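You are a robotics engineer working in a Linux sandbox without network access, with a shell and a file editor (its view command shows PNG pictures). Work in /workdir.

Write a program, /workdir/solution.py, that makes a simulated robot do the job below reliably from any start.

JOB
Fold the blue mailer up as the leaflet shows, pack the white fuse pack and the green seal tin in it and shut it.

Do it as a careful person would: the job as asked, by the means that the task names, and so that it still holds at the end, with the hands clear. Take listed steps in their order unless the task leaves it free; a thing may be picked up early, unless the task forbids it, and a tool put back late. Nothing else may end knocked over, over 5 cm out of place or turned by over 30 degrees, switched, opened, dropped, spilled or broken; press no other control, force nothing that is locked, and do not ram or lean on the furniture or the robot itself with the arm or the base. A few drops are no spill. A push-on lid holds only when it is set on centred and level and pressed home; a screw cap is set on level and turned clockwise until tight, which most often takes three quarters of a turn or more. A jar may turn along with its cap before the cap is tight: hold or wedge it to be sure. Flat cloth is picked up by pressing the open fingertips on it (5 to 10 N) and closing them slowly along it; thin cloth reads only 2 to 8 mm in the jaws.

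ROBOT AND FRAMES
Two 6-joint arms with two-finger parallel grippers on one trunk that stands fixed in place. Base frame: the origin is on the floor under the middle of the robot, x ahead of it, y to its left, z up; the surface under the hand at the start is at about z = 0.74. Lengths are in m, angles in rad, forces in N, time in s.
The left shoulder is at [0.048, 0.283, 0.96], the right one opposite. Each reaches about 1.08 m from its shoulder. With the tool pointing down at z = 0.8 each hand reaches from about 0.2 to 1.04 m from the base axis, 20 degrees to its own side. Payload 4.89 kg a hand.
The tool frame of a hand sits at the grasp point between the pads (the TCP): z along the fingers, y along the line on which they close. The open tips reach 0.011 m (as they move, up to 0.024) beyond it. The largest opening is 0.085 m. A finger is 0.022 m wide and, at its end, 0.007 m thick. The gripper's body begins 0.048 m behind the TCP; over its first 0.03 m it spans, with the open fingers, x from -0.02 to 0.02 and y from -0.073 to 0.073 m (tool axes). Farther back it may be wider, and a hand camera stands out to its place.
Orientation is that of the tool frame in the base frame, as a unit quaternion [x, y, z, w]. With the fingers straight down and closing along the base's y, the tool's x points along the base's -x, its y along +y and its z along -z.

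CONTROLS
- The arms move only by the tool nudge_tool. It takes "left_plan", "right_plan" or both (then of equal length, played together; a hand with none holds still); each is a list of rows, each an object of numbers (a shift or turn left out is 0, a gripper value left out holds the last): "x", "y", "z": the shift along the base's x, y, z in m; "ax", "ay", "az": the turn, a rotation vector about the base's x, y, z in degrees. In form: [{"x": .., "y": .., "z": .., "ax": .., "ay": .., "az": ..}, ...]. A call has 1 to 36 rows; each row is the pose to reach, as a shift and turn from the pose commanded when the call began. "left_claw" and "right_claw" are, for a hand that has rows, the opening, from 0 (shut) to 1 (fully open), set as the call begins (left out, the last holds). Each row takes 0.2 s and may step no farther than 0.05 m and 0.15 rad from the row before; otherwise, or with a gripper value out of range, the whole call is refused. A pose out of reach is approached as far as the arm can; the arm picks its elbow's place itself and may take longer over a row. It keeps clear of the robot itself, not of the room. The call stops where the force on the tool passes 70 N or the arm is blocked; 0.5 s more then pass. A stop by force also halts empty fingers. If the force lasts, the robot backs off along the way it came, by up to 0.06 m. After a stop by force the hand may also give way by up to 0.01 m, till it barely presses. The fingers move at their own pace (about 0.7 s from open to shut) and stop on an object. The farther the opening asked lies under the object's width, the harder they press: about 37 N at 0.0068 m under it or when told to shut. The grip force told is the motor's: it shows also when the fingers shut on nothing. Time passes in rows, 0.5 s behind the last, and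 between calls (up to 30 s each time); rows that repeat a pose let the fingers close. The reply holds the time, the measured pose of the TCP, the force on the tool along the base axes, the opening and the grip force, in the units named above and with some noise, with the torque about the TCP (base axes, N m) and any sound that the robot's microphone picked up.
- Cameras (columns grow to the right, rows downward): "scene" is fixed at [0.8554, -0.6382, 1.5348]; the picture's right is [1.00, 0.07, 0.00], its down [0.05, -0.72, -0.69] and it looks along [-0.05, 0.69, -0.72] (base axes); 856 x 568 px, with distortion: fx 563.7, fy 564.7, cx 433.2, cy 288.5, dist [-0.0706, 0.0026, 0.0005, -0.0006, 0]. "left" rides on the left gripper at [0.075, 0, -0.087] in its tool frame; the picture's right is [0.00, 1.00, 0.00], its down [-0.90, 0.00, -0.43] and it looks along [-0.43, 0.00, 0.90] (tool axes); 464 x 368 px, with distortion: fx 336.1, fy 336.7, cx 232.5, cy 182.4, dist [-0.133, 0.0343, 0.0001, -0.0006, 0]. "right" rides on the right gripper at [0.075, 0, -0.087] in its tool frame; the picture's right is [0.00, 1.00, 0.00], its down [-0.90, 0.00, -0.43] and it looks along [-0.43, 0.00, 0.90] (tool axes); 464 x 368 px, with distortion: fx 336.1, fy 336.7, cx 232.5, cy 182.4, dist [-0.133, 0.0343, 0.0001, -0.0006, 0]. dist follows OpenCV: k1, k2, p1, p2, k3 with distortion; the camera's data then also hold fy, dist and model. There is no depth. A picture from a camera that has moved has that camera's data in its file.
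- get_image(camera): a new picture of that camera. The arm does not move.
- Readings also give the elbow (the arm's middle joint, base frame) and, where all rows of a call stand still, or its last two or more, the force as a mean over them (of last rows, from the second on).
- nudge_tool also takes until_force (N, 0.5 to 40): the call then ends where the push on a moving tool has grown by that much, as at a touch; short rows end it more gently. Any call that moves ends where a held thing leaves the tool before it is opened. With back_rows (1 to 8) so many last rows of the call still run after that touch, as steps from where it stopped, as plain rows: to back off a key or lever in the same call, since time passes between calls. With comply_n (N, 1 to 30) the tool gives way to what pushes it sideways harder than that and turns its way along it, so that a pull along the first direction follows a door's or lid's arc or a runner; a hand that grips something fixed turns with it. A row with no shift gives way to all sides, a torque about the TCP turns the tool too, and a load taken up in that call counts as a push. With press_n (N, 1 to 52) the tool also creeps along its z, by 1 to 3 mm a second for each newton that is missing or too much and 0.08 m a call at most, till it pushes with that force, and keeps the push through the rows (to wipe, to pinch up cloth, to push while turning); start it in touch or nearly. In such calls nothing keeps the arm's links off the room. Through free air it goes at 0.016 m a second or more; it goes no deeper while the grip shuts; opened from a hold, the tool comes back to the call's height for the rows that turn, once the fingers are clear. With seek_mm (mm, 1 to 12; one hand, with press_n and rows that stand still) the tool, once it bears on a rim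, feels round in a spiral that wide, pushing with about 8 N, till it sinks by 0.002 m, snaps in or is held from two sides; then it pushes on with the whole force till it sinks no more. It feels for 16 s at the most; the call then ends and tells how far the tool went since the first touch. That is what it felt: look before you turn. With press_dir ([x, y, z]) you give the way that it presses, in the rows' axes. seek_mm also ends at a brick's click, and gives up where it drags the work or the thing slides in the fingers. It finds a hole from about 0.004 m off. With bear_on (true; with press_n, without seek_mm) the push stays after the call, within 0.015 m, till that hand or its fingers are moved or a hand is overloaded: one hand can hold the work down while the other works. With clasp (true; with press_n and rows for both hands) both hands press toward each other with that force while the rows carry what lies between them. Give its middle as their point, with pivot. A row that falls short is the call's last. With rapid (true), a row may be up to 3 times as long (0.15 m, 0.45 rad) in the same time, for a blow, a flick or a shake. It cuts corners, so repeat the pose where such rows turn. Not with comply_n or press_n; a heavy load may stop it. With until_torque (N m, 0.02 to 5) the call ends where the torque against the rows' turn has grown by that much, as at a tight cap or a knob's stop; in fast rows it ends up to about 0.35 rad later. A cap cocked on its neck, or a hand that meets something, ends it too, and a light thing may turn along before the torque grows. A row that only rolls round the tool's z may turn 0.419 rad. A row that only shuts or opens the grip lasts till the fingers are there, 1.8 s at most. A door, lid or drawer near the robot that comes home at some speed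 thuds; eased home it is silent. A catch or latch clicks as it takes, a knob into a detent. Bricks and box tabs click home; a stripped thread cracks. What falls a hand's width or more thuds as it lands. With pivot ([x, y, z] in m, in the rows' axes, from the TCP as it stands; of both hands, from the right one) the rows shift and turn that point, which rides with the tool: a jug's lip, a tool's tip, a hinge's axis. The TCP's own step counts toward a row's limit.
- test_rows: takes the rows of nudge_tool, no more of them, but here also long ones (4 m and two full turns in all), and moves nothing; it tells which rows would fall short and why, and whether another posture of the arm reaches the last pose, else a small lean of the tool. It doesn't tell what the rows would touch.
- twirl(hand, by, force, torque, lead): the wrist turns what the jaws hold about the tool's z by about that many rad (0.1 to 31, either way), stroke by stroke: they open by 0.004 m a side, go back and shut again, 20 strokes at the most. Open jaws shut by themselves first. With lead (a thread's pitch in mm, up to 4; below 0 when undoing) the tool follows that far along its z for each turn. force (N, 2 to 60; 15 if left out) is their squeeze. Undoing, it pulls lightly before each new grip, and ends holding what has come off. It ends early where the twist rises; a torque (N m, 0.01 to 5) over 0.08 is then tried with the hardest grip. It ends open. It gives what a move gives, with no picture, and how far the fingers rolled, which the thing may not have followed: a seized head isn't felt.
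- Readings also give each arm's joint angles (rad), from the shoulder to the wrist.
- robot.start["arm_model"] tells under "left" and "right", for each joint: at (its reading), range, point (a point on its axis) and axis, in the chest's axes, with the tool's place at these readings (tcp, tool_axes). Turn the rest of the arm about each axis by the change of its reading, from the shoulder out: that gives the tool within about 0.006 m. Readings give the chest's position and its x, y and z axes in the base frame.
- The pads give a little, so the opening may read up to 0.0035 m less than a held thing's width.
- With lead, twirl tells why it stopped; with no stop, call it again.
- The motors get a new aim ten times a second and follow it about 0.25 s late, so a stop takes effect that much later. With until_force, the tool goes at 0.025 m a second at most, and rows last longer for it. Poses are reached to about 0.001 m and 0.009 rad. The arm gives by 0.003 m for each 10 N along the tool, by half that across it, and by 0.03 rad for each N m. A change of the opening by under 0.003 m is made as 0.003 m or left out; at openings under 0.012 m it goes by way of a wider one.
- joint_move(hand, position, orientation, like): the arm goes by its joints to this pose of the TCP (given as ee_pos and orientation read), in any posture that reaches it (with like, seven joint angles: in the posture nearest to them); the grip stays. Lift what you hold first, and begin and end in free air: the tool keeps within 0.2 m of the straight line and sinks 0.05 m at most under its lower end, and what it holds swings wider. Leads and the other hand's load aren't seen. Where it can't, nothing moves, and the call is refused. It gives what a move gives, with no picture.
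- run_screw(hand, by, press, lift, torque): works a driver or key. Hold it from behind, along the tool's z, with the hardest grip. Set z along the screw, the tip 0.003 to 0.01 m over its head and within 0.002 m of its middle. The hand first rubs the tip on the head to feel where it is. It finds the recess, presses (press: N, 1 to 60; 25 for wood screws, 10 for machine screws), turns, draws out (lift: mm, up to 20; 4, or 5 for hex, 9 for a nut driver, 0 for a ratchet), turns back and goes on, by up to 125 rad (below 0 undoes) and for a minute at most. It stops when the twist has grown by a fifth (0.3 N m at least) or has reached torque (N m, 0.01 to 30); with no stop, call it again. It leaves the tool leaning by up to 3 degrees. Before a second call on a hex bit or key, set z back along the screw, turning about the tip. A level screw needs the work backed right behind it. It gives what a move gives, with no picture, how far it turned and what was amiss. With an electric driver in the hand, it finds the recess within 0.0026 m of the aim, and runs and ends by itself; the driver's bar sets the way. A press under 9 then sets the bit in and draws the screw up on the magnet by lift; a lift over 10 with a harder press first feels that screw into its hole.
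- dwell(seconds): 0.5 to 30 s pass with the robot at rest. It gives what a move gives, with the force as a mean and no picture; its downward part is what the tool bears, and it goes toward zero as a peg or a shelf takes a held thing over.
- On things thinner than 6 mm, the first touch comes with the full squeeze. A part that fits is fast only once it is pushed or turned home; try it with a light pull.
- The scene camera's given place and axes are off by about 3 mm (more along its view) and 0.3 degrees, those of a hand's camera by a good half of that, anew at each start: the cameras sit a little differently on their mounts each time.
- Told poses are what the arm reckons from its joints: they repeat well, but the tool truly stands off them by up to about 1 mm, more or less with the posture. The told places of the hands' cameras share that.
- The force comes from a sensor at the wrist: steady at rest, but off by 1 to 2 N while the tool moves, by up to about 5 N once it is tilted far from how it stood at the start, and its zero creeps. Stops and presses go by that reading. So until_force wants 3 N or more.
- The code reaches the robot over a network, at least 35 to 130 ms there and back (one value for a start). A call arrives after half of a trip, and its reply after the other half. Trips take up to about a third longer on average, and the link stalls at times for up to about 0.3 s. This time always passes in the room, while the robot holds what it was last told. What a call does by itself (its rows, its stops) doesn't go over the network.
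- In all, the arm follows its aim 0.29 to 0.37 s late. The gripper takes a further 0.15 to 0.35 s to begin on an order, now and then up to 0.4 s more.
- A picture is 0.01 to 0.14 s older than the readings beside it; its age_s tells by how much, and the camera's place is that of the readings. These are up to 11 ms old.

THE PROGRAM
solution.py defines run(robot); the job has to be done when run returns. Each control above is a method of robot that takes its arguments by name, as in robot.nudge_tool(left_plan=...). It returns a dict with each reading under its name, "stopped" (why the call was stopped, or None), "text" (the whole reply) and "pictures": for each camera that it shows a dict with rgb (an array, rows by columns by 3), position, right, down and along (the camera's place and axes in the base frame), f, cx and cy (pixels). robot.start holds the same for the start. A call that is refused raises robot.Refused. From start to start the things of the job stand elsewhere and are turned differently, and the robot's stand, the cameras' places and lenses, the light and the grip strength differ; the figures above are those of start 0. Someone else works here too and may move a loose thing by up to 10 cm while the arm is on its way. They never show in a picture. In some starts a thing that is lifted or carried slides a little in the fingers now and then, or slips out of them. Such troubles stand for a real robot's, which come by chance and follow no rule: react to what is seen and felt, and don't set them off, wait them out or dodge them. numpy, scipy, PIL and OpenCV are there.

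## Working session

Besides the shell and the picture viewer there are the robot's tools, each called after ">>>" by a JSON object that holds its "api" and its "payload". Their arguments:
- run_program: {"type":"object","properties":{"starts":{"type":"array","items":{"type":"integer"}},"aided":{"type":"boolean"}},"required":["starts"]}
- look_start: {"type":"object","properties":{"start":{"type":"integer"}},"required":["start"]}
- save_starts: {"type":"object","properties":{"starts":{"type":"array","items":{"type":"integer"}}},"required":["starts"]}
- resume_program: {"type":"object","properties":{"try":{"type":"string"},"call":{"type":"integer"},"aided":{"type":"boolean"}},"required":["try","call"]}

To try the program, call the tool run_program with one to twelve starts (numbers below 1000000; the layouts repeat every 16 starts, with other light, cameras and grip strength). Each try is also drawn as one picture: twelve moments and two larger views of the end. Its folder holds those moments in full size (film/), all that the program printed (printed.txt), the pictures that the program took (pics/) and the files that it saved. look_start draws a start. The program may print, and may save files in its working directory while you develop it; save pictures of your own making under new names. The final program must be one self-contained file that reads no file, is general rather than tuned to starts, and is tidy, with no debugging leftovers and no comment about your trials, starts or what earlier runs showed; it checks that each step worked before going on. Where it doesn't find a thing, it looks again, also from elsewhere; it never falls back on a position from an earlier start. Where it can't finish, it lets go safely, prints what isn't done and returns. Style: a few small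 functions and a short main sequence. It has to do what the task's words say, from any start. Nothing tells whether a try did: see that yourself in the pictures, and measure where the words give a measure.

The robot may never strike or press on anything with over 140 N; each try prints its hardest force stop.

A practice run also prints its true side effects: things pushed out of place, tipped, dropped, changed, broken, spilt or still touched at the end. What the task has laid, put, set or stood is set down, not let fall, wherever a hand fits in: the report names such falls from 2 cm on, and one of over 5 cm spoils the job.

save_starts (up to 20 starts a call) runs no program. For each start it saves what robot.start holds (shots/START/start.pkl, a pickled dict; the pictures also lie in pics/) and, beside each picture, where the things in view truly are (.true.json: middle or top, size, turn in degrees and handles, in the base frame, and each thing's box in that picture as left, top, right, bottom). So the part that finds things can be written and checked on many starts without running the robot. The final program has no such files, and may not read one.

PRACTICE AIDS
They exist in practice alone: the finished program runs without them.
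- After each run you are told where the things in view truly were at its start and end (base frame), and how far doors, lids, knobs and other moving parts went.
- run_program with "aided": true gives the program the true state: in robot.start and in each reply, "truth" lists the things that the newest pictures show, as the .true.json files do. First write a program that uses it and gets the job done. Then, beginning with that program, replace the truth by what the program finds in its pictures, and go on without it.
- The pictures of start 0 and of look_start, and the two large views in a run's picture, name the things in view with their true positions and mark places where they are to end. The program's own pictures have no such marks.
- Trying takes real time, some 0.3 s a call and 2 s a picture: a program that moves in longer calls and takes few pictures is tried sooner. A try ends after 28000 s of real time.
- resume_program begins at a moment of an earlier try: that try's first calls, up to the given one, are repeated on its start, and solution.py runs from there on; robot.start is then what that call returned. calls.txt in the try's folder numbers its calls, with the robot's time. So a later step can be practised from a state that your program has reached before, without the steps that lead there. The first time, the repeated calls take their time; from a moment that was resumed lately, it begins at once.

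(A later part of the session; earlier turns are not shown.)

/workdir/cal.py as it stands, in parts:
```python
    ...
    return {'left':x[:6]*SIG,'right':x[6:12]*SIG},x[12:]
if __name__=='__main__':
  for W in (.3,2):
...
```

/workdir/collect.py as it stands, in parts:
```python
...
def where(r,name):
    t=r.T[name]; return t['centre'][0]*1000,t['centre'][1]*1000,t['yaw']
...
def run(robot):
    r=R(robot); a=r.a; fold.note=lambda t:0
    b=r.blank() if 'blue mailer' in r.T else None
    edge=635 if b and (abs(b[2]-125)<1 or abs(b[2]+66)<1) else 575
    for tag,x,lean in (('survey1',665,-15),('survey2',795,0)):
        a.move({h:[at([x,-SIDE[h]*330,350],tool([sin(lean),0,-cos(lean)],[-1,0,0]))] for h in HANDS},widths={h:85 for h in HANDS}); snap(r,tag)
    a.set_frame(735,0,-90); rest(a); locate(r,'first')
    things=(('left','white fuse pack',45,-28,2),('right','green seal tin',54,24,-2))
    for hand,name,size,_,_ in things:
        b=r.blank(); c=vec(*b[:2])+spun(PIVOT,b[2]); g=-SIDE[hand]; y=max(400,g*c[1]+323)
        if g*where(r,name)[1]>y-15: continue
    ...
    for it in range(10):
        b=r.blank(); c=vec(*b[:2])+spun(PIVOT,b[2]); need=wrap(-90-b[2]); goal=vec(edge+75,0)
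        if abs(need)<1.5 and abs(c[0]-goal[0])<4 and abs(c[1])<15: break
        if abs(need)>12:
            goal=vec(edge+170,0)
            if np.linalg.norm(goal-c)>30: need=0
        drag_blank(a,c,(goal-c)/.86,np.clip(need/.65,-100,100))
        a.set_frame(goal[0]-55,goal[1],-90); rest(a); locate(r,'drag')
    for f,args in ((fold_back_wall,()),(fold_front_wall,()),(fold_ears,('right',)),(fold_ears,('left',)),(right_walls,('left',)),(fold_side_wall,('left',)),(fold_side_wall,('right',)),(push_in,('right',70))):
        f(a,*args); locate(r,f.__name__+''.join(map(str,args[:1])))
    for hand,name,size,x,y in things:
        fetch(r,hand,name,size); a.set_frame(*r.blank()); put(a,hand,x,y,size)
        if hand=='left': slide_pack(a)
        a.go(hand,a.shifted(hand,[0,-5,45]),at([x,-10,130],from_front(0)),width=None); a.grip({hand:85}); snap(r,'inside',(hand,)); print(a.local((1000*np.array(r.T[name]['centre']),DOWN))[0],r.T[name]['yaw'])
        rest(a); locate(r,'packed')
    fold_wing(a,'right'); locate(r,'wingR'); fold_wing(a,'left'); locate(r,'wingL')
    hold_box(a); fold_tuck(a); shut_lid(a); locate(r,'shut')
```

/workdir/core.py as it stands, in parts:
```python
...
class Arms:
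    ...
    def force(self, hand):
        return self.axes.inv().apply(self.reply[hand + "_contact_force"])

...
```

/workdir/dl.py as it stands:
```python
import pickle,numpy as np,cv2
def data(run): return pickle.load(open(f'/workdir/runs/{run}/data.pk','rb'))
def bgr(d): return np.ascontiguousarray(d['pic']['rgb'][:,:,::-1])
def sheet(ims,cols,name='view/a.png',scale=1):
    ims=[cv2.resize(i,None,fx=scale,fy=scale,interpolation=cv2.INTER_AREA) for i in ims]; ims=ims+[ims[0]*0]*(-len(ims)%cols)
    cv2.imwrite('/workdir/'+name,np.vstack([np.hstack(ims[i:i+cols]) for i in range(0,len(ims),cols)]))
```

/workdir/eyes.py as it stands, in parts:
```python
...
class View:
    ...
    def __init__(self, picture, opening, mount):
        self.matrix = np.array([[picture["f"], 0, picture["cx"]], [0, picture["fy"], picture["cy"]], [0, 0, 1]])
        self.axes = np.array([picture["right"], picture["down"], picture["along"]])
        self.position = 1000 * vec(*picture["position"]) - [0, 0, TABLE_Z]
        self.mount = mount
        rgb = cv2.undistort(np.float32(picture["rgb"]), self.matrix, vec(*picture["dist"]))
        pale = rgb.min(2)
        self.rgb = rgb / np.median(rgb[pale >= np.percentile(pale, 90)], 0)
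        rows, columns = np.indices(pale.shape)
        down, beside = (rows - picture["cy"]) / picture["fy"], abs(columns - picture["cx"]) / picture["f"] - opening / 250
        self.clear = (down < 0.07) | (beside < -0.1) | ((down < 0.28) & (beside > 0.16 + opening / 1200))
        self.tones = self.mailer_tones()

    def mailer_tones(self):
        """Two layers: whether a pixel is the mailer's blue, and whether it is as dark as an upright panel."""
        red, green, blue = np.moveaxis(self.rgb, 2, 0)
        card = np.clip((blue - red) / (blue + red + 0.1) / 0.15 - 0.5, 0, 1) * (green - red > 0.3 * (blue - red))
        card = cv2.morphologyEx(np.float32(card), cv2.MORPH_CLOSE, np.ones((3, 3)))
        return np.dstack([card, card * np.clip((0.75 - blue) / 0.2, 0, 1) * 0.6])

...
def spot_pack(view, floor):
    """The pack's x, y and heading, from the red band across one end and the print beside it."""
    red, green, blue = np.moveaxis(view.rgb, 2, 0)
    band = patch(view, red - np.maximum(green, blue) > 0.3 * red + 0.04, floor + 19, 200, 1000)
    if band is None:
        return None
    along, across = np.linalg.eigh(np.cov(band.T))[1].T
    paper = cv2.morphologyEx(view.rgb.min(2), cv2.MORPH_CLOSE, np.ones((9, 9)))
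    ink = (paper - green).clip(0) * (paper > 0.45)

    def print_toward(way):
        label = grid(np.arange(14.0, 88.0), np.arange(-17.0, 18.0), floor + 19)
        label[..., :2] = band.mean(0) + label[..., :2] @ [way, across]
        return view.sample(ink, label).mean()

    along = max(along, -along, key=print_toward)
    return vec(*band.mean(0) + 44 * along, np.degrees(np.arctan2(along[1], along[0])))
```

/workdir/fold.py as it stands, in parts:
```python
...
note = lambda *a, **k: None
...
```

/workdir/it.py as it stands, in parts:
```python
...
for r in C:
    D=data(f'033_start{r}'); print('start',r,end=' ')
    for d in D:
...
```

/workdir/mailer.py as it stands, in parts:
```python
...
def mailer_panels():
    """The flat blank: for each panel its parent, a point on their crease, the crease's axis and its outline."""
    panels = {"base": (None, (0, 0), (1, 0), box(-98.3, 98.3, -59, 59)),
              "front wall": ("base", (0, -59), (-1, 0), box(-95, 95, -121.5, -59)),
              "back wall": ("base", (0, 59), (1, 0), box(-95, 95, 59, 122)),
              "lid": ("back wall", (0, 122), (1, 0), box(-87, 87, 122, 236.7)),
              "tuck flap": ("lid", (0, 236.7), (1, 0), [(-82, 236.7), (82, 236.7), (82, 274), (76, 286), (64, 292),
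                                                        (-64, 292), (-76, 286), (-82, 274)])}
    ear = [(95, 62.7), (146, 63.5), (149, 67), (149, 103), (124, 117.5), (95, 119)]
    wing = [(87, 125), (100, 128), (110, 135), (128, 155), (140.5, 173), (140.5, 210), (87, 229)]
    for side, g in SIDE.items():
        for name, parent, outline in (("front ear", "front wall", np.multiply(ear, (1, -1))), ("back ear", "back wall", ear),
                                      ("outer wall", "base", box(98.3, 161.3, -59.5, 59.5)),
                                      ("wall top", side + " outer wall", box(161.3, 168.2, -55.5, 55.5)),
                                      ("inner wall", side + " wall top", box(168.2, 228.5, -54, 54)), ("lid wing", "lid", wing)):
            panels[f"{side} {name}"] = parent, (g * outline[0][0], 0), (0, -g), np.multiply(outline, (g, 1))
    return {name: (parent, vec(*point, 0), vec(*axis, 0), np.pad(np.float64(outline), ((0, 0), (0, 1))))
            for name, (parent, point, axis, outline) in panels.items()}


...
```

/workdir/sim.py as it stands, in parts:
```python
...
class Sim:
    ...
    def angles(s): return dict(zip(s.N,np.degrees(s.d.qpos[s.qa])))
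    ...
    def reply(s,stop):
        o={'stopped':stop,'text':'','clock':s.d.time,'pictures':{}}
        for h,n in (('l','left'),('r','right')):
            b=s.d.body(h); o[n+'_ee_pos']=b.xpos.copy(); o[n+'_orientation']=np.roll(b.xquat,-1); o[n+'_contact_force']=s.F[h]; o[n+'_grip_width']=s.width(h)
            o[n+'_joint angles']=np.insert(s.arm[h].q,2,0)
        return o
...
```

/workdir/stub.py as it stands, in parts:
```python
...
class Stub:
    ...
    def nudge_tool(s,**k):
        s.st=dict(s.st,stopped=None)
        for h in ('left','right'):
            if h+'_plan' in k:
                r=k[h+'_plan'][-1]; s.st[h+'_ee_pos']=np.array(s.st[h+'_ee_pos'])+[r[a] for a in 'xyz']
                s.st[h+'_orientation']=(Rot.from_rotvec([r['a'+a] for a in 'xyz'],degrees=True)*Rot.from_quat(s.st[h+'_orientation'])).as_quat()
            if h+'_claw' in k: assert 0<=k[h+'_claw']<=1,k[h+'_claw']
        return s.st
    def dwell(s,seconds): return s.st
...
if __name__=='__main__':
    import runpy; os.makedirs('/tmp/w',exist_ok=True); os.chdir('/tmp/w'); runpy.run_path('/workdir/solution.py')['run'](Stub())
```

```bash
cd /workdir && mkdir -p old && cp core.py drag.py fold.py pack.py lid.py eyes.py mailer.py collect.py devr.py old/ && mkdir -p src
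cat > src/a_core.py <<'E'
"""Fold the blue mailer, pack the fuse pack and the seal tin in it and shut it.

Lengths are in mm and angles in degrees. In the mailer's frame x points to its right side wall, y to its lid
and z up from the table. The card springs back, so each crease is bent past its angle and held for a while.
"""
import re
from collections import namedtuple
from contextlib import suppress

import cv2
import numpy as np
from scipy.spatial.transform import Rotation

TABLE_Z = 740.0
OPEN = 85.0
HANDS = ("left", "right")
SIDE = {"left": -1, "right": 1}
OTHER = {"left": "right", "right": "left"}
ARM_BASE = {"left": (60, 420), "right": (60, -420)}


class Trouble(Exception):
    """A step did not work out."""


# ---------------------------------------------------------------- poses

def vec(*values):
    return np.array(values, float)


def unit(v):
    return np.asarray(v, float) / np.linalg.norm(v)


def sin(angle):
    return np.sin(np.radians(angle))


def cos(angle):
    return np.cos(np.radians(angle))


def bearing(v):
    return np.degrees(np.arctan2(v[1], v[0]))


def wrap(angle, period=360):
    return (angle + period / 2) % period - period / 2


def turn(angle, axis=(0, 0, 1)):
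    return Rotation.from_rotvec(vec(*axis) * np.radians(angle))


def spun(xy, angle):
    return turn(angle).apply([*xy, 0])[:2]


def tool(z, camera):
    """Orientation with the fingers along z and the hand's camera on the side of `camera`."""
    z = unit(z)
    y = unit(np.cross(z, camera))
    return Rotation.from_matrix(np.c_[np.cross(y, z), y, z])


def from_front(lean, swing=0):
    return turn(swing) * tool([0, sin(lean), -cos(lean)], [0, -1, -1])


def from_side(hand, lean, swing=0):
    return turn(swing) * tool([-SIDE[hand] * sin(lean), 0, -cos(lean)], [0, -1, 0])


DOWN = from_front(0)


def fingers(rot, width):
    """From the TCP to the point between the fingertips, which depends on the opening."""
    return rot.apply([0, 0, np.sqrt(57.0 ** 2 - (width / 2 - 6.3) ** 2) - 32.5])


def at(tip, rot, width=0.0):
    """The TCP pose that puts the point between the fingertips at `tip`."""
    return vec(*tip) - fingers(rot, width), rot


def pressing(x, y, rot, z=3.0):
    """The pose that puts the lowest edge of the leaning fingertips at that height, by default on the card."""
    return at([x, y, z - rot.apply([11, 0, 0])[2]], rot)


def moved(pose, x=0, y=0, z=0):
    return pose[0] + [x, y, z], pose[1]


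def backed(pose, by):
    return pose[0] - pose[1].apply([0, 0, by]), pose[1]


def rest_pose(hand):
    """Clear of the mailer, with the camera on it."""
    return at([SIDE[hand] * 190, -105, 290], from_front(30, SIDE[hand] * 57))


# ---------------------------------------------------------------- the arms

class Arms:
    """Both hands, driven in a frame that lies on the table."""

    def __init__(self, robot):
        self.robot, self.reply = robot, robot.start
        self.aim = {hand: self.measured(hand) for hand in HANDS}
        self.clicks = 0
        self.set_frame(0, 0, 0)

    def set_frame(self, x, y, yaw):
        self.origin, self.axes = vec(x, y, TABLE_Z), turn(yaw)

    def measured(self, hand):
        return 1000 * vec(*self.reply[hand + "_ee_pos"]), Rotation.from_quat(self.reply[hand + "_orientation"])

    def local(self, pose):
        return self.axes.inv().apply(pose[0] - self.origin), self.axes.inv() * pose[1]

    def pose(self, hand):
        return self.local(self.aim[hand])

    def tip(self, hand):
        position, rot = self.pose(hand)
        return position + fingers(rot, self.width(hand))

    def width(self, hand):
        return 1000 * self.reply[hand + "_grip_width"]

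    def support(self, hand):
        """The upward force on the hand."""
        return self.reply[hand + "_contact_force"][2]

    def rows(self, paths, speed, spin):
        """Split paths of equal length into steps that the hands take together."""
        last, rows = self.aim, []
        for poses in zip(*paths.values()):
            goal = {h: (self.origin + self.axes.apply(p), self.axes * r) for h, (p, r) in zip(paths, poses)}
            ways = {h: (goal[h][0] - last[h][0], (goal[h][1] * last[h][1].inv()).as_rotvec()) for h in paths}
            seconds = max(max(np.linalg.norm(d) / speed, np.degrees(np.linalg.norm(w)) / spin) for d, w in ways.values())
            rows += [{h: (last[h][0] + k * d, Rotation.from_rotvec(k * w) * last[h][1]) for h, (d, w) in ways.items()}
                     for k in np.linspace(0, 1, int(5 * seconds) + 2)[1:]]
            last = goal
        return rows

    def play(self, rows, widths, options):
        """One call of the robot. Returns how many rows are done and why it stopped, if it did."""
        args = {hand + "_claw": float(np.clip(width / OPEN, 0, 1)) for hand, width in widths.items()}
        for hand in rows[0]:
            position, rot = self.aim[hand]
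            steps = [np.r_[(p - position) / 1000, (r * rot.inv()).as_rotvec(degrees=True)] for p, r in (row[hand] for row in rows)]
            args[hand + "_plan"] = [dict(zip(("x", "y", "z", "ax", "ay", "az"), step.tolist())) for step in steps]
        try:
            self.reply = self.robot.nudge_tool(**args, **options)
        except self.robot.Refused as refusal:
            raise Trouble(refusal)
        self.clicks += str(self.reply.get("heard")).count("click")
        stop = self.reply["stopped"] or next((key for key in self.reply if "out of reach" in key), None)
        note(stop=stop, reply=self.reply)
        if not stop:
            self.aim = self.aim | rows[-1]
            return len(rows), None
        self.aim = {hand: self.measured(hand) for hand in HANDS}
        row = re.search(r"row (\d+)", stop)
        return int(row.group(1)) - 1 if row else 0, stop

    def move(self, paths, speed=200, spin=40, widths=None, resumes=4, **options):
        """Follow a list of poses with each hand (mm/s, deg/s). Returns whether `until_force` ended it.

        The robot also stops when card that it took for held leaves the fingers; the move then goes on.
        """
        count = max(map(len, paths.values()))
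        rows = self.rows({hand: path + path[-1:] * (count - len(path)) for hand, path in paths.items()}, speed, spin)
        standing = self.aim
        while rows:
            done, stop = self.play(rows[:36], widths or {}, options)
            rows = rows[done:]
            if stop and "as much as was asked" in stop:
                return True
            if stop and ("left the tool" not in stop or resumes == 0):
                raise Trouble(stop)
            if stop:
                rows, resumes = [standing | row for row in rows], resumes - 1
                rows[:1] = self.rows({hand: [self.local(rows[0][hand])] for hand in HANDS}, speed, spin)
        return False

    def go(self, hand, *poses, width=None, **how):
        return self.move({hand: list(poses)}, widths=None if width is None else {hand: width}, **how)

    def shift(self, hand, x=0, y=0, z=0, **how):
        return self.go(hand, moved(self.pose(hand), x, y, z), **how)

    def grip(self, hand, width):
        self.go(hand, *[self.pose(hand)] * 4, width=width)

    def rest(self):
        self.move({hand: [rest_pose(hand)] for hand in HANDS}, widths=dict.fromkeys(HANDS, 0))

    def wait(self, seconds):
        self.reply = self.robot.dwell(seconds=seconds)

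    def press(self, poses, force):
        """Bring the fingers down to poses that touch something, and bear on it with that force."""
        self.move({hand: [moved(pose, z=6)] for hand, pose in poses.items()}, speed=100)
        free = {hand: self.support(hand) for hand in poses}
        self.move({hand: [moved(pose, z=-force / 4)] for hand, pose in poses.items()}, speed=20)
        for _ in range(4):
            missing = {hand: force - self.support(hand) + free[hand] for hand in poses}
            if max(map(abs, missing.values())) < 4:
                return
            self.move({hand: [moved(self.pose(hand), z=-np.clip(m / 3, -4, 4))] for hand, m in missing.items()}, speed=20)
        raise Trouble("the fingers found nothing to bear on")

    def let_go(self):
        """Draw the hands out of whatever they touch and lift them, the one that holds the mailer down last."""
        for hand in sorted(HANDS, key=self.support):
            with suppress(Trouble):
                if self.tip(hand)[2] < 260:
                    self.grip(hand, self.width(hand) + 10)
                    self.go(hand, backed(self.pose(hand), 70), speed=60)
            with suppress(Trouble):
                self.shift(hand, z=max(0, 270 - self.tip(hand)[2]), speed=100)
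E
cat > src/b_eyes.py <<'E'
# ---------------------------------------------------------------- pictures

class View:
    """A hand's picture, without distortion and with the table made white. Points are in the base frame, z from the table.

    `mount` is how far the camera is off its told place: a shift and a turn in its own axes.
    """

    def __init__(self, picture, opening, mount):
        self.matrix = np.array([[picture["f"], 0, picture["cx"]], [0, picture["fy"], picture["cy"]], [0, 0, 1]])
        self.axes = np.array([picture["right"], picture["down"], picture["along"]])
        self.position = 1000 * vec(*picture["position"]) - [0, 0, TABLE_Z]
        self.mount = mount
        rgb = cv2.undistort(np.float32(picture["rgb"]), self.matrix, vec(*picture["dist"]))
        pale = rgb.min(2)
        self.rgb = rgb / np.median(rgb[pale >= np.percentile(pale, 90)], 0)
        rows, columns = np.indices(pale.shape)
        down = (rows - picture["cy"]) / picture["fy"]
        beside = abs(columns - picture["cx"]) / picture["f"] - opening / 250
        self.past_fingers = (down < 0.07) | (beside < -0.1) | ((down < 0.28) & (beside > 0.16 + opening / 1200))
        self.tones = self.mailer_tones()

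    def mailer_tones(self):
        """Two layers: whether a pixel is the mailer's blue, and whether it is as dark as an upright panel."""
        red, green, blue = np.moveaxis(self.rgb, 2, 0)
        card = np.clip((blue - red) / (blue + red + 0.1) / 0.15 - 0.5, 0, 1) * (green - red > 0.3 * (blue - red))
        card = cv2.morphologyEx(np.float32(card), cv2.MORPH_CLOSE, np.ones((3, 3)))
        return np.dstack([card, card * np.clip((0.75 - blue) / 0.2, 0, 1) * 0.6])

    def eye(self):
        return self.position + self.mount[:3] @ self.axes

    def project(self, points):
        seen = (points - self.eye()) @ (self.matrix @ cv2.Rodrigues(np.radians(self.mount[3:]))[0] @ self.axes).T
        return seen[..., :2] / np.maximum(seen[..., 2:], 1)

    def sample(self, image, points, outside=0.0):
        return cv2.remap(np.float32(image), np.float32(self.project(points)), None, cv2.INTER_LINEAR, borderValue=outside)


def grid(xs, ys, height):
    return np.stack(np.broadcast_arrays(xs[:, None], ys[None, :], float(height)), -1)


def table_edge(view):
    """The x at which the floor gives way to the brighter table under this camera, or None."""
    xs, ys = np.arange(490, 740), view.position[1] + np.arange(-60, 140, 4) * np.sign(view.position[1])
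    brightness = np.median(view.sample(view.rgb.min(2), grid(xs, ys, 0)), 1)
    rise = (brightness[6:] - brightness[:-6]) * (brightness[:-6] > 0)
    near = abs(np.arange(len(rise)) - rise.argmax()) < 6
    return np.average(xs[3:-3][near], weights=rise[near]) if rise.max() > 0.08 else None


def patch(view, mask, height, least, most):
    """The points (x, y) of the largest convex patch of `mask` at that height whose area is in range, or None."""
    xs, ys = np.arange(450, 1150), np.arange(-700, 700)
    plan = cv2.morphologyEx(np.uint8(view.sample(mask, grid(xs, ys, height)) > 0.5), cv2.MORPH_CLOSE, np.ones((7, 7)))
    hulls = [cv2.convexHull(c) for c in cv2.findContours(plan, cv2.RETR_EXTERNAL, cv2.CHAIN_APPROX_SIMPLE)[0]]
    hulls = [hull for hull in hulls if least < cv2.contourArea(hull) < most]
    if not hulls:
        return None
    return np.argwhere(cv2.fillConvexPoly(0 * plan, max(hulls, key=cv2.contourArea), 1)) + vec(xs[0], ys[0])


def spot_tin(view, floor):
    """The tin's x and y, from its green, and a heading."""
    red, green, blue = np.moveaxis(cv2.blur(view.rgb, (3, 3)), 2, 0)
    points = patch(view, green - np.maximum(red, blue) > 0.05, floor + 15, 800, 5000)
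    return None if points is None else vec(*points.mean(0), 0)


def spot_pack(view, floor):
    """The pack's x, y and heading, from the red band across one end and the print beside it."""
    red, green, blue = np.moveaxis(view.rgb, 2, 0)
    band = patch(view, red - np.maximum(green, blue) > 0.3 * red + 0.04, floor + 19, 200, 1000)
    if band is None:
        return None
    along, across = np.linalg.eigh(np.cov(band.T))[1].T
    paper = cv2.morphologyEx(view.rgb.min(2), cv2.MORPH_CLOSE, np.ones((9, 9)))
    ink = (paper - green).clip(0) * (paper > 0.45)

    def print_toward(way):
        label = grid(np.arange(14, 88), np.arange(-17, 18), floor + 19)
        label[..., :2] = band.mean(0) + label[..., :2] @ [way, across]
        return view.sample(ink, label).mean()

    along = max(along, -along, key=print_toward)
    return vec(*band.mean(0) + 44 * along, bearing(along))
E
cat > src/c_mailer.py <<'E'
# ---------------------------------------------------------------- finding the mailer

def rectangle(x0, x1, y0, y1):
    return [(x0, y0), (x1, y0), (x1, y1), (x0, y1)]


def mailer_panels():
    """The flat blank: for each panel its parent, a point on their crease, the crease's axis and its outline."""
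    tuck = [(-82, 236.7), (82, 236.7), (82, 274), (76, 286), (64, 292), (-64, 292), (-76, 286), (-82, 274)]
    ear = [(95, 62.7), (146, 63.5), (149, 67), (149, 103), (124, 117.5), (95, 119)]
    wing = [(87, 125), (100, 128), (110, 135), (128, 155), (140.5, 173), (140.5, 210), (87, 229)]
    panels = {"base": (None, (0, 0), (1, 0), rectangle(-98.3, 98.3, -59, 59)),
              "front wall": ("base", (0, -59), (-1, 0), rectangle(-95, 95, -121.5, -59)),
              "back wall": ("base", (0, 59), (1, 0), rectangle(-95, 95, 59, 122)),
              "lid": ("back wall", (0, 122), (1, 0), rectangle(-87, 87, 122, 236.7)),
              "tuck flap": ("lid", (0, 236.7), (1, 0), tuck)}
    for side, g in SIDE.items():
        for name, parent, outline in (("front ear", "front wall", np.multiply(ear, (1, -1))),
                                      ("back ear", "back wall", ear),
                                      ("outer wall", "base", rectangle(98.3, 161.3, -59.5, 59.5)),
                                      ("wall top", side + " outer wall", rectangle(161.3, 168.2, -55.5, 55.5)),
                                      ("inner wall", side + " wall top", rectangle(168.2, 228.5, -54, 54)),
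                                      ("lid wing", "lid", wing)):
            panels[f"{side} {name}"] = parent, (g * outline[0][0], 0), (0, -g), np.multiply(outline, (g, 1))
    return {name: (parent, vec(*point, 0), vec(*axis, 0), np.pad(np.float64(outline), ((0, 0), (0, 1))))
            for name, (parent, point, axis, outline) in panels.items()}


PANELS = mailer_panels()
POSE = ["x", "y", "yaw"]


def faces(state):
    """Corners and normal of every panel, lowest first. `state` holds the pose and each panel's angle."""
    frames = {None: (turn(state["yaw"]).as_matrix(), vec(state["x"], state["y"], 1.5))}
    placed = []
    for name, (parent, point, axis, outline) in PANELS.items():
        above, origin = frames[parent]
        axes = above @ cv2.Rodrigues(axis * np.radians(state[name]))[0]
        frames[name] = axes, origin + (above - axes) @ point
        placed.append((frames[name][1] + outline @ axes.T, axes[:, 2]))
    return sorted(placed, key=lambda face: face[0][:, 2].mean())


def drawn_tones(view, placed):
    picture = np.zeros((*view.rgb.shape[:2], 2), np.uint8)
    for corners, normal in placed:
        normal = normal * np.sign((view.eye() - corners[0]) @ normal)
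        pixels = np.clip(view.project(corners + 1.5 * normal), -2000, 2000)
        cv2.fillPoly(picture, [np.int32(pixels * 16)], (250, 150 * np.clip(1.3 - 1.5 * normal[2], 0, 1)), cv2.LINE_AA, 4)
    return np.float32(picture) / 250


def misfit(views, state, blur):
    """The blurred difference between the mailer as drawn from `state` and as seen."""
    placed = faces(state)
    layers = ((drawn_tones(view, placed) - view.tones) * view.past_fingers[..., None] for view in views)
    layers = (cv2.resize(layer, None, fx=1 / blur, fy=1 / blur, interpolation=cv2.INTER_AREA) for layer in layers)
    return np.concatenate([cv2.GaussianBlur(layer, (0, 0), 1.0).ravel() for layer in layers])


def agreement(views, state):
    """The share of the drawn mailer that is blue in the pictures, in the view that agrees least."""
    drawn = [drawn_tones(view, faces(state))[..., 0] * view.past_fingers for view in views]
    shares = [(layer * view.tones[..., 0]).sum() / layer.sum() for view, layer in zip(views, drawn) if layer.sum() > 3000]
    return min(shares, default=0)


def descent(residual, count, prior=0.0, damping=0.3):
    """One Gauss-Newton step on `residual`, a function of so many changes; `prior` is the slope of a further cost."""
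    slopes = np.array([(residual(step) - residual(-step)) / 2 for step in np.eye(count)])
    return np.clip(-np.linalg.solve(slopes @ slopes.T + damping * np.eye(count), slopes @ residual(np.zeros(count)) + prior), -5, 5)


def changed(state, names, steps):
    return state | {name: state[name] + step * {"x": 0.5, "y": 0.5, "yaw": 0.25}.get(name, 1) for name, step in zip(names, steps)}


def refined(views, state, names, blurs):
    """The state with the named values fitted to the views, from coarse to fine."""
    for blur in blurs:
        step = descent(lambda steps: misfit(views, changed(state, names, blur * steps), blur), len(names))
        state = changed(state, names, blur * step)
    return state


def searched(views, state):
    """The state moved to wherever on the table its panels cover most blue."""
    places = grid(np.arange(560, 1000, 15), np.arange(-300, 301, 15), 0).reshape(-1, 3)
    blue = [np.where(view.past_fingers, view.tones[..., 0], 0.5) for view in views]
    best = []
    for yaw in range(-180, 180, 10):
        points = np.concatenate([0.75 * corners + 0.25 * corners.mean(0) for corners, _ in faces(state | dict(x=0, y=0, yaw=yaw))])
        cover = sum(view.sample(layer, places[:, None] + points, 0.5).mean(1) for view, layer in zip(views, blue))
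        best.append((cover.max(), *places[cover.argmax(), :2], yaw))
    return state | dict(zip(POSE, max(best)[1:]))


def fitted(views, state, expected):
    """The state that explains the views best, after a step that was to give the `expected` angles."""
    def cost(guess):
        return np.square(misfit(views, guess, 4)).sum() + sum(abs(guess[name] - expected[name]) for name in expected) / 10

    guesses = [state | expected, state] if expected else [state]
    guesses += [searched(views, guess) for guess in guesses]
    state = min((refined(views, guess, POSE, (8, 8, 8)) for guess in guesses), key=cost)
    for name in 2 * list(expected):
        state = min([state] + [state | {name: angle} for angle in range(0, 121, 15)], key=cost)
    return refined(views, state, POSE + list(expected), (8, 4, 4, 2, 2, 2))


def calibrated(views, state, mounts):
    """Adjust both cameras' mounts so that all the views agree on the flat blank, and return its state."""
    spread = vec(1.7, 1.7, 2.5, 0.17, 0.17, 0.17)

    def residual(steps):
        mounts[:] = before + steps[3:].reshape(2, 6) * spread
        return misfit(views, changed(state, POSE, 2 * steps), blur)

    for blur in (4, 2, 2, 2):
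        before, stiffness = mounts.copy(), np.r_[0.001, 0.001, 0.001, [2.0] * 12]
        step = descent(residual, 15, stiffness * np.r_[0, 0, 0, (before / spread).ravel()], stiffness)
        mounts[:], state = before + step[3:].reshape(2, 6) * spread, changed(state, POSE, 2 * step)
    return state
E
cat > build.py <<'E'
import glob,re,sys
dev=len(sys.argv)>1 and sys.argv[1]=='dev'
text='\n\n'.join(open(f).read() for f in sorted(glob.glob('/workdir/src/*.py')))
if dev:
    open('/workdir/prog.py','w').write(text+'\n\n'+open('/workdir/devtail.py').read())
    open('/workdir/solution.py','w').write(open('/workdir/prog.py').read()+(open(sys.argv[2]).read() if len(sys.argv)>2 else ''))
elif len(sys.argv)>1: open('/workdir/prog.py','w').write(text+'\n\nnote=lambda *a,**k:0\n')
else: open('/workdir/solution.py','w').write(re.sub(r'(?m)^ *note\(.*\n','',text))
E
python3 build.py lib && cat > vt.py <<'E'
from dl import *; from prog import *; import time
np.set_printoptions(precision=1,suppress=True,linewidth=200)
def truth(d):
    m=d['known']['blue mailer']; return dict(x=m['centre'][0]*1000,y=m['centre'][1]*1000,yaw=m['yaw'])
def tang(*ds): return {n[12:]:t['now'] for d in ds for n,t in d['truth'].items() if 'now' in t}
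NOM={'fold_back_wall':{'back wall':87},'fold_front_wall':{'front wall':89},'fold_earsright':{'right front ear':90,'right back ear':90,'front wall':85,'back wall':85},
 'fold_earsleft':{'left front ear':90,'left back ear':90,'front wall':80,'back wall':80},'right_wallsleft':{'front wall':89,'back wall':88},
 'fold_side_wallleft':{'left outer wall':90,'left wall top':90,'left inner wall':90},'fold_side_wallright':{'right outer wall':90,'right wall top':90,'right inner wall':90},
 'wingR':{'right lid wing':87},'wingL':{'left lid wing':87},'shut':{'lid':90,'tuck flap':90}}
def show(v,s):
    o=v.tones; d=drawn_tones(v,faces(s)); w=v.past_fingers[...,None]
    a=np.clip(v.rgb[:,:,::-1]*220,0,255).astype(np.uint8)
    e=(d-o)*w; b=np.dstack([128+127*e[...,1]/.6,128+0*e[...,0]-40*o[...,0],128+127*e[...,0]]).clip(0,255).astype(np.uint8)
    return a,b
if __name__=='__main__':
  for r,n in ((0,19),(1,11),(5,6),(9,11),(14,8)):
    D=data(f'033_start{r}'); M=np.zeros((2,6)); mk=lambda d:View(d['pic'],d['width'],M[HANDS.index(d['cam'])])
    t0=time.time(); V=[mk(d) for d in D[:6]]; s=dict.fromkeys(PANELS,0)|dict(x=735,y=0,yaw=-90)
    s=fitted(V,s,{}); a0=agreement(V,s); s=calibrated(V,s,M); t=truth(D[5])
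    print(r,'t',round(time.time()-t0,1),np.array([wrap(s[k]-t[k]) for k in POSE]),round(a0,3),round(agreement(V,s),3),M.ravel().round(1))
    for a,b in [(a,b) for a,b in zip(D,D[1:]) if a['cam']=='left' and b['cam']=='right' and a['tag']==b['tag'] and a['tag'][:6]!='survey'][1:n]:
        t0=time.time(); V=[mk(a),mk(b)]; e=NOM.get(a['tag'],{}); s=fitted(V,s,e); t=truth(b); ta=tang(a,b)
        print('  ',a['tag'],round(time.time()-t0,1),np.array([wrap(s[k]-t[k]) for k in POSE]),round(agreement(V,s),2),{k:(round(s[k]),ta.get(k)) for k in e})
E
python3 vt.py
```

```text
0 t 4.5 [ -43.5  -85.4 -120. ] 0.788 0.795 [ 3.2  1.1 -0.9  0.   0.   0.  -0.7  1.9 -3.2  0.1  0.  -0.2]
   drag 0.8 [2.2 2.  0.1] 0.98 {}
   drag 0.7 [ 1.7  1.2 -0. ] 0.98 {}
   drag 0.7 [ 1.6  2.  -0.4] 0.98 {}
   drag 0.7 [  69.3   49.  -114.4] 0.88 {}
   drag 0.7 [2.5 1.7 0.1] 0.98 {}
   fold_back_wall 1.3 [ 2.8  2.6 -0.2] 0.97 {'back wall': (88, None)}
   fold_front_wall 1.3 [ 4.9  3.4 -0.3] 0.95 {'front wall': (83, None)}
   fold_earsright 1.8 [ 2.8  3.4 -0.6] 0.95 {'right front ear': (87, 92.6), 'right back ear': (93, 91.6), 'front wall': (80, None), 'back wall': (80, None)}
   fold_earsleft 1.7 [ 1.8  3.  -0.3] 0.95 {'left front ear': (87, 92.5), 'left back ear': (92, 90.8), 'front wall': (83, None), 'back wall': (79, None)}
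   right_wallsleft 1.8 [ 2.2  3.1 -0.3] 0.95 {'front wall': (90, None), 'back wall': (88, None)}
   fold_side_wallleft 2.1 [ 2.5  2.4 -1. ] 0.95 {'left outer wall': (91, 89.6), 'left wall top': (82, 80.6), 'left inner wall': (82, 98.7)}
   fold_side_wallright 2.0 [ 0.9  3.2 -0.5] 0.94 {'right outer wall': (90, 89.6), 'right wall top': (77, 81.1), 'right inner wall': (86, 98.2)}
   push_inright 0.9 [ 3.8  2.5 -0.1] 0.96 {}
   packed 1.1 [ 2.1  3.  -0.6] 0.87 {}
   packed 1.0 [ 2.   2.7 -0.6] 0.85 {}
   wingR 1.7 [4.1 3.5 0.2] 0.84 {'right lid wing': (89, 87.2)}
   wingL 1.7 [3.5 2.4 0.2] 0.84 {'left lid wing': (88, 88.2)}
   shut 1.9 [  4.6   2.6 179.3] 0.83 {'lid': (91, 48.0), 'tuck flap': (90, 55.2)}
1 t 4.7 [-0.8  0.   0.5] 0.973 0.988 [ 0.6  1.3  0.7  0.1 -0.  -0.3 -1.2  0.1 -3.2  0.1  0.1  0.2]
   drag 0.9 [-1.5  0.3  0.4] 0.99 {}
   drag 0.9 [-0.4  0.3 -0.2] 0.99 {}
   drag 0.9 [  10.9  108.4 -127.1] 0.82 {}
   drag 0.9 [  73.1   48.  -117.9] 0.89 {}
   drag 0.9 [0.1 0.6 0.1] 0.99 {}
   drag 0.9 [-1.   0.   0.1] 0.99 {}
   fold_back_wall 1.7 [-0.2 -0.2 -0.7] 0.98 {'back wall': (89, None)}
   fold_front_wall 1.6 [ 8.7  2.8 -0.9] 0.95 {'front wall': (64, 71.3)}
   fold_earsright 2.2 [0.3 0.8 0.2] 0.97 {'right front ear': (85, 87.6), 'right back ear': (91, 91.5), 'front wall': (64, None), 'back wall': (81, None)}
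   fold_earsleft 2.2 [-3.1 -0.3 -0.5] 0.97 {'left front ear': (94, 91.4), 'left back ear': (93, 91.6), 'front wall': (76, None), 'back wall': (79, None)}
5 t 4.6 [1.3 0.8 0.2] 0.943 0.97 [ 2.2  1.6  0.9  0.2 -0.1 -0.  -0.7 -0.  -1.7  0.1 -0.   0. ]
   drag 0.9 [ 0.   1.1 -0.2] 0.99 {}
   drag 0.9 [0.3 0.6 0.2] 0.99 {}
   drag 0.9 [ 0.3  1.  -0.1] 0.99 {}
   drag 0.9 [ 0.3  1.2 -0. ] 0.99 {}
   fold_back_wall 1.7 [2.9 0.5 0.6] 0.98 {'back wall': (0, 10.5)}
9 t 4.4 [0.8 0.4 0.4] 0.976 0.982 [-0.6  2.2  1.8  0.2  0.   0.1 -0.6  0.2  1.4  0.1  0.   0.1]
   drag 0.7 [-0.   0.4 -0.2] 0.99 {}
   drag 0.7 [0.1 0.2 0.3] 0.99 {}
   drag 0.7 [ 0.4  0.5 -0.1] 0.99 {}
   drag 0.8 [-0.5  0.8 -0. ] 0.99 {}
   drag 0.7 [0.4 0.6 0.1] 0.99 {}
   drag 0.7 [0.  0.9 0.4] 0.99 {}
   fold_back_wall 1.3 [1.4 1.5 0.1] 0.98 {'back wall': (89, None)}
   fold_front_wall 1.3 [10.8  4.3 -1.4] 0.95 {'front wall': (59, 70.7)}
   fold_earsright 2.2 [1.6 1.6 0.3] 0.97 {'right front ear': (87, 89.0), 'right back ear': (90, 90.9), 'front wall': (63, None), 'back wall': (82, None)}
   fold_earsleft 1.9 [-3.1  1.   0.7] 0.98 {'left front ear': (95, 90.8), 'left back ear': (94, 91.8), 'front wall': (79, None), 'back wall': (80, None)}
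14 t 4.2 [ 0.1 -0.6  0.3] 0.971 0.982 [-0.7 -1.4  0.8 -0.2  0.   0.  -1.3  1.1 -3.3  0.   0.   0.1]
   drag 0.9 [-0.9 -0.5 -0.4] 0.99 {}
   drag 0.9 [ 0.6  1.1 -0.2] 0.99 {}
   drag 1.0 [ 0.9 -0.6  0.3] 0.98 {}
   drag 0.9 [-0.   0.   0.6] 0.99 {}
   drag 0.9 [ 1.1  0.  -0.2] 0.99 {}
   drag 0.9 [0.6 0.3 0.6] 0.99 {}
   fold_back_wall 1.7 [  -3.1 -104.9  -76.3] 0.12 {'back wall': (-29, None)}
```

```bash
cd /workdir && python3 - <<'E'
s=open('src/c_mailer.py').read()
a=s.index('def searched('); b=s.index('def calibrated(')
s=s[:a]+'''def places(views, state, sweep):
    """For each turn of up to `sweep`, the state moved to where on the table its panels cover most blue."""
    spots = grid(np.arange(560, 1000, 15), np.arange(-300, 301, 15), 0).reshape(-1, 3)
    blue = [np.where(view.past_fingers, view.tones[..., 0], 0.9) for view in views]
    for yaw in state["yaw"] + np.arange(-sweep, sweep + 1, 10):
        points = np.concatenate([0.8 * corners + 0.2 * corners.mean(0) for corners, _ in faces(state | dict(x=0, y=0, yaw=yaw))])
        cover = sum(view.sample(layer, spots[:, None] + points, 0.7).mean(1) for view, layer in zip(views, blue))
        yield state | dict(zip(POSE, (*spots[cover.argmax(), :2], yaw)))


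def fitted(views, state, expected):
    """The state that explains the views best, after a step that was to give the `expected` angles."""
    def cost(guess):
        return np.square(misfit(views, guess, 4)).sum() + sum(abs(guess[name] - expected[name]) for name in expected) / 10

    shapes = [state | {name: state[name] + k * (angle - state[name]) for name, angle in expected.items()}
              for k in ((0, 0.5, 1) if expected else (0,))]
    sweep = 180 if state["back wall"] < 45 else 40
    guesses = shapes + sorted((guess for shape in shapes for guess in places(views, shape, sweep)), key=cost)[:3]
    state = min((refined(views, guess, POSE, (8, 8, 8)) for guess in guesses), key=cost)
    for name in 2 * list(expected):
        state = min([state] + [state | {name: angle} for angle in range(0, 121, 15)], key=cost)
    return refined(views, state, POSE + list(expected), (8, 4, 4, 2, 2, 2))


'''+s[b:]
open('src/c_mailer.py','w').write(s)
s=open('vt.py').read()
s=s.replace("'fold_front_wall':{'front wall':89}","'fold_front_wall':{'front wall':89,'left front ear':-15,'right front ear':-15}")
open('vt.py','w').write(s)
E
python3 build.py lib && python3 vt.py
```

```text
0 t 4.7 [-0.4  0.3 -0.5] 0.975 0.985 [-1.4  0.6  0.4  0.2  0.  -0.   0.2  0.8 -0.4  0.1  0.  -0. ]
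   drag 1.1 [-0.4  0.3  0.3] 0.98 {}
   drag 1.2 [-0.3  0.1  0.2] 0.98 {}
   drag 1.3 [ 0.5  0.5 -0.4] 0.98 {}
   drag 1.3 [0.2 1.1 0.1] 0.98 {}
   drag 1.2 [ 0.6 -0.5  0.3] 0.99 {}
   fold_back_wall 2.2 [1.1 0.7 0.1] 0.97 {'back wall': (88, None)}
   fold_front_wall 2.1 [3.2 1.3 0.2] 0.95 {'front wall': (86, None), 'left front ear': (-28, -15.0), 'right front ear': (-19, -15.0)}
   fold_earsright 2.3 [ 0.9  1.3 -0.3] 0.95 {'right front ear': (89, 92.6), 'right back ear': (92, 91.6), 'front wall': (84, None), 'back wall': (81, None)}
   fold_earsleft 2.3 [-0.   0.9  0.1] 0.95 {'left front ear': (88, 92.5), 'left back ear': (92, 90.8), 'front wall': (83, None), 'back wall': (80, None)}
   right_wallsleft 1.9 [0.5 1.3 0.1] 0.95 {'front wall': (90, None), 'back wall': (89, None)}
   fold_side_wallleft 2.1 [ 0.8 -0.2 -0.6] 0.96 {'left outer wall': (91, 89.6), 'left wall top': (78, 80.6), 'left inner wall': (86, 98.7)}
   fold_side_wallright 2.1 [-0.7  1.2 -0.6] 0.94 {'right outer wall': (91, 89.6), 'right wall top': (75, 81.1), 'right inner wall': (87, 98.2)}
   push_inright 0.9 [ 1.4  0.5 -0.3] 0.95 {}
   packed 0.9 [-0.1  0.8 -0.3] 0.86 {}
   packed 0.9 [-0.2  0.6 -0.5] 0.83 {}
   wingR 1.2 [2.3 1.7 0.2] 0.83 {'right lid wing': (94, 87.2)}
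   wingL 1.2 [ 1.5  0.5 -0.5] 0.82 {'left lid wing': (101, 88.2)}
   shut 1.4 [1.2 0.5 0.3] 0.82 {'lid': (53, 48.0), 'tuck flap': (47, 55.2)}
1 t 6.4 [-0.8  0.   0.5] 0.973 0.988 [ 0.6  1.3  0.7  0.1 -0.  -0.3 -1.2  0.1 -3.2  0.1  0.1  0.2]
   drag 1.5 [-1.4  0.3  0.4] 0.99 {}
   drag 1.5 [-0.3  0.3 -0.1] 0.99 {}
   drag 1.5 [-0.3  0.4  0.1] 0.99 {}
   drag 1.5 [-0.6  0.4  0.1] 0.99 {}
   drag 1.5 [0.  0.7 0. ] 0.99 {}
   drag 1.3 [-1.  -0.1  0.1] 0.99 {}
   fold_back_wall 2.7 [-0.4  0.3 -0.6] 0.98 {'back wall': (89, None)}
   fold_front_wall 1.7 [ 9.3  3.1 -1.3] 0.95 {'front wall': (63, 71.3), 'left front ear': (-6, 0.2), 'right front ear': (-10, 0.1)}
   fold_earsright 2.3 [0.5 0.7 0.1] 0.97 {'right front ear': (85, 87.6), 'right back ear': (92, 91.5), 'front wall': (65, None), 'back wall': (81, None)}
   fold_earsleft 1.6 [-3.  -0.3 -0.4] 0.98 {'left front ear': (93, 91.4), 'left back ear': (93, 91.6), 'front wall': (76, None), 'back wall': (79, None)}
5 t 4.6 [1.2 0.9 0.2] 0.943 0.969 [ 1.9  1.2  0.5  0.2 -0.2 -0.1 -0.3  0.1 -1.9  0.1  0.   0. ]
   drag 1.0 [-0.3  0.9 -0.2] 0.99 {}
   drag 1.4 [0.2 0.6 0.2] 0.99 {}
   drag 1.1 [ 0.   0.9 -0.1] 0.99 {}
   drag 1.0 [ 0.1  1.3 -0. ] 0.99 {}
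   fold_back_wall 2.8 [2.8 0.9 0.6] 0.98 {'back wall': (0, 10.5)}
9 t 6.5 [0.8 0.6 0.4] 0.976 0.982 [-0.4  2.   1.8  0.2  0.   0.1 -0.4  0.4  1.5  0.1 -0.   0.1]
   drag 1.4 [-0.1  0.8 -0.2] 0.99 {}
   drag 1.1 [-0.1  0.5  0.3] 0.99 {}
   drag 1.4 [ 0.3  0.8 -0.1] 0.99 {}
   drag 1.4 [-0.5  1.4 -0.1] 0.99 {}
   drag 1.4 [0.5 0.9 0.1] 0.99 {}
   drag 1.4 [0.  1.2 0.4] 0.99 {}
   fold_back_wall 3.0 [1.3 2.  0.2] 0.98 {'back wall': (89, None)}
   fold_front_wall 1.9 [ 9.8  4.1 -1.2] 0.95 {'front wall': (63, 70.7), 'left front ear': (-6, 0.2), 'right front ear': (-8, 0.2)}
   fold_earsright 2.1 [1.7 2.2 0.1] 0.97 {'right front ear': (88, 89.0), 'right back ear': (90, 90.9), 'front wall': (64, None), 'back wall': (82, None)}
   fold_earsleft 2.1 [-3.2  1.4  0.6] 0.98 {'left front ear': (94, 90.8), 'left back ear': (94, 91.8), 'front wall': (79, None), 'back wall': (80, None)}
14 t 5.9 [ 0.1 -0.6  0.3] 0.971 0.982 [-0.7 -1.4  0.8 -0.2  0.   0.  -1.3  1.1 -3.3  0.   0.   0.1]
   drag 1.5 [-0.9 -0.5 -0.4] 0.99 {}
   drag 1.3 [ 0.6  1.1 -0.1] 0.99 {}
   drag 1.2 [ 0.9 -0.7  0.3] 0.98 {}
   drag 1.1 [-0.   0.2  0.5] 0.99 {}
   drag 1.1 [ 1.1  0.  -0.2] 0.99 {}
   drag 1.1 [0.5 0.  0.6] 0.99 {}
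   fold_back_wall 2.6 [-102.7  170.  -108.2] 0 {'back wall': (143, None)}
```

```bash
cd /workdir && cat > t7.py <<'E'
from vt import *
ims=[]
for r,tag,M,ang in ((1,'fold_front_wall',[0.6,1.3,0.7,0.1,0,-0.3,-1.2,0.1,-3.2,0.1,0.1,0.2],{'back wall':89,'front wall':71}),
   (0,'wingL',[-1.4,0.6,0.4,0.2,0,0,0.2,0.8,-0.4,0.1,0,0],{k:v for t in NOM if t!='shut' for k,v in NOM[t].items()})):
    D=[d for d in data(f'033_start{r}') if d['tag']==tag]; M=np.reshape(M,(2,6))
    s=dict.fromkeys(PANELS,0)|truth(D[1])|ang
    for d in D: ims+=show(View(d['pic'],d['width'],M[HANDS.index(d['cam'])]),s)
sheet(ims,4)
E
python3 t7.py
```

```text
(no output)
```

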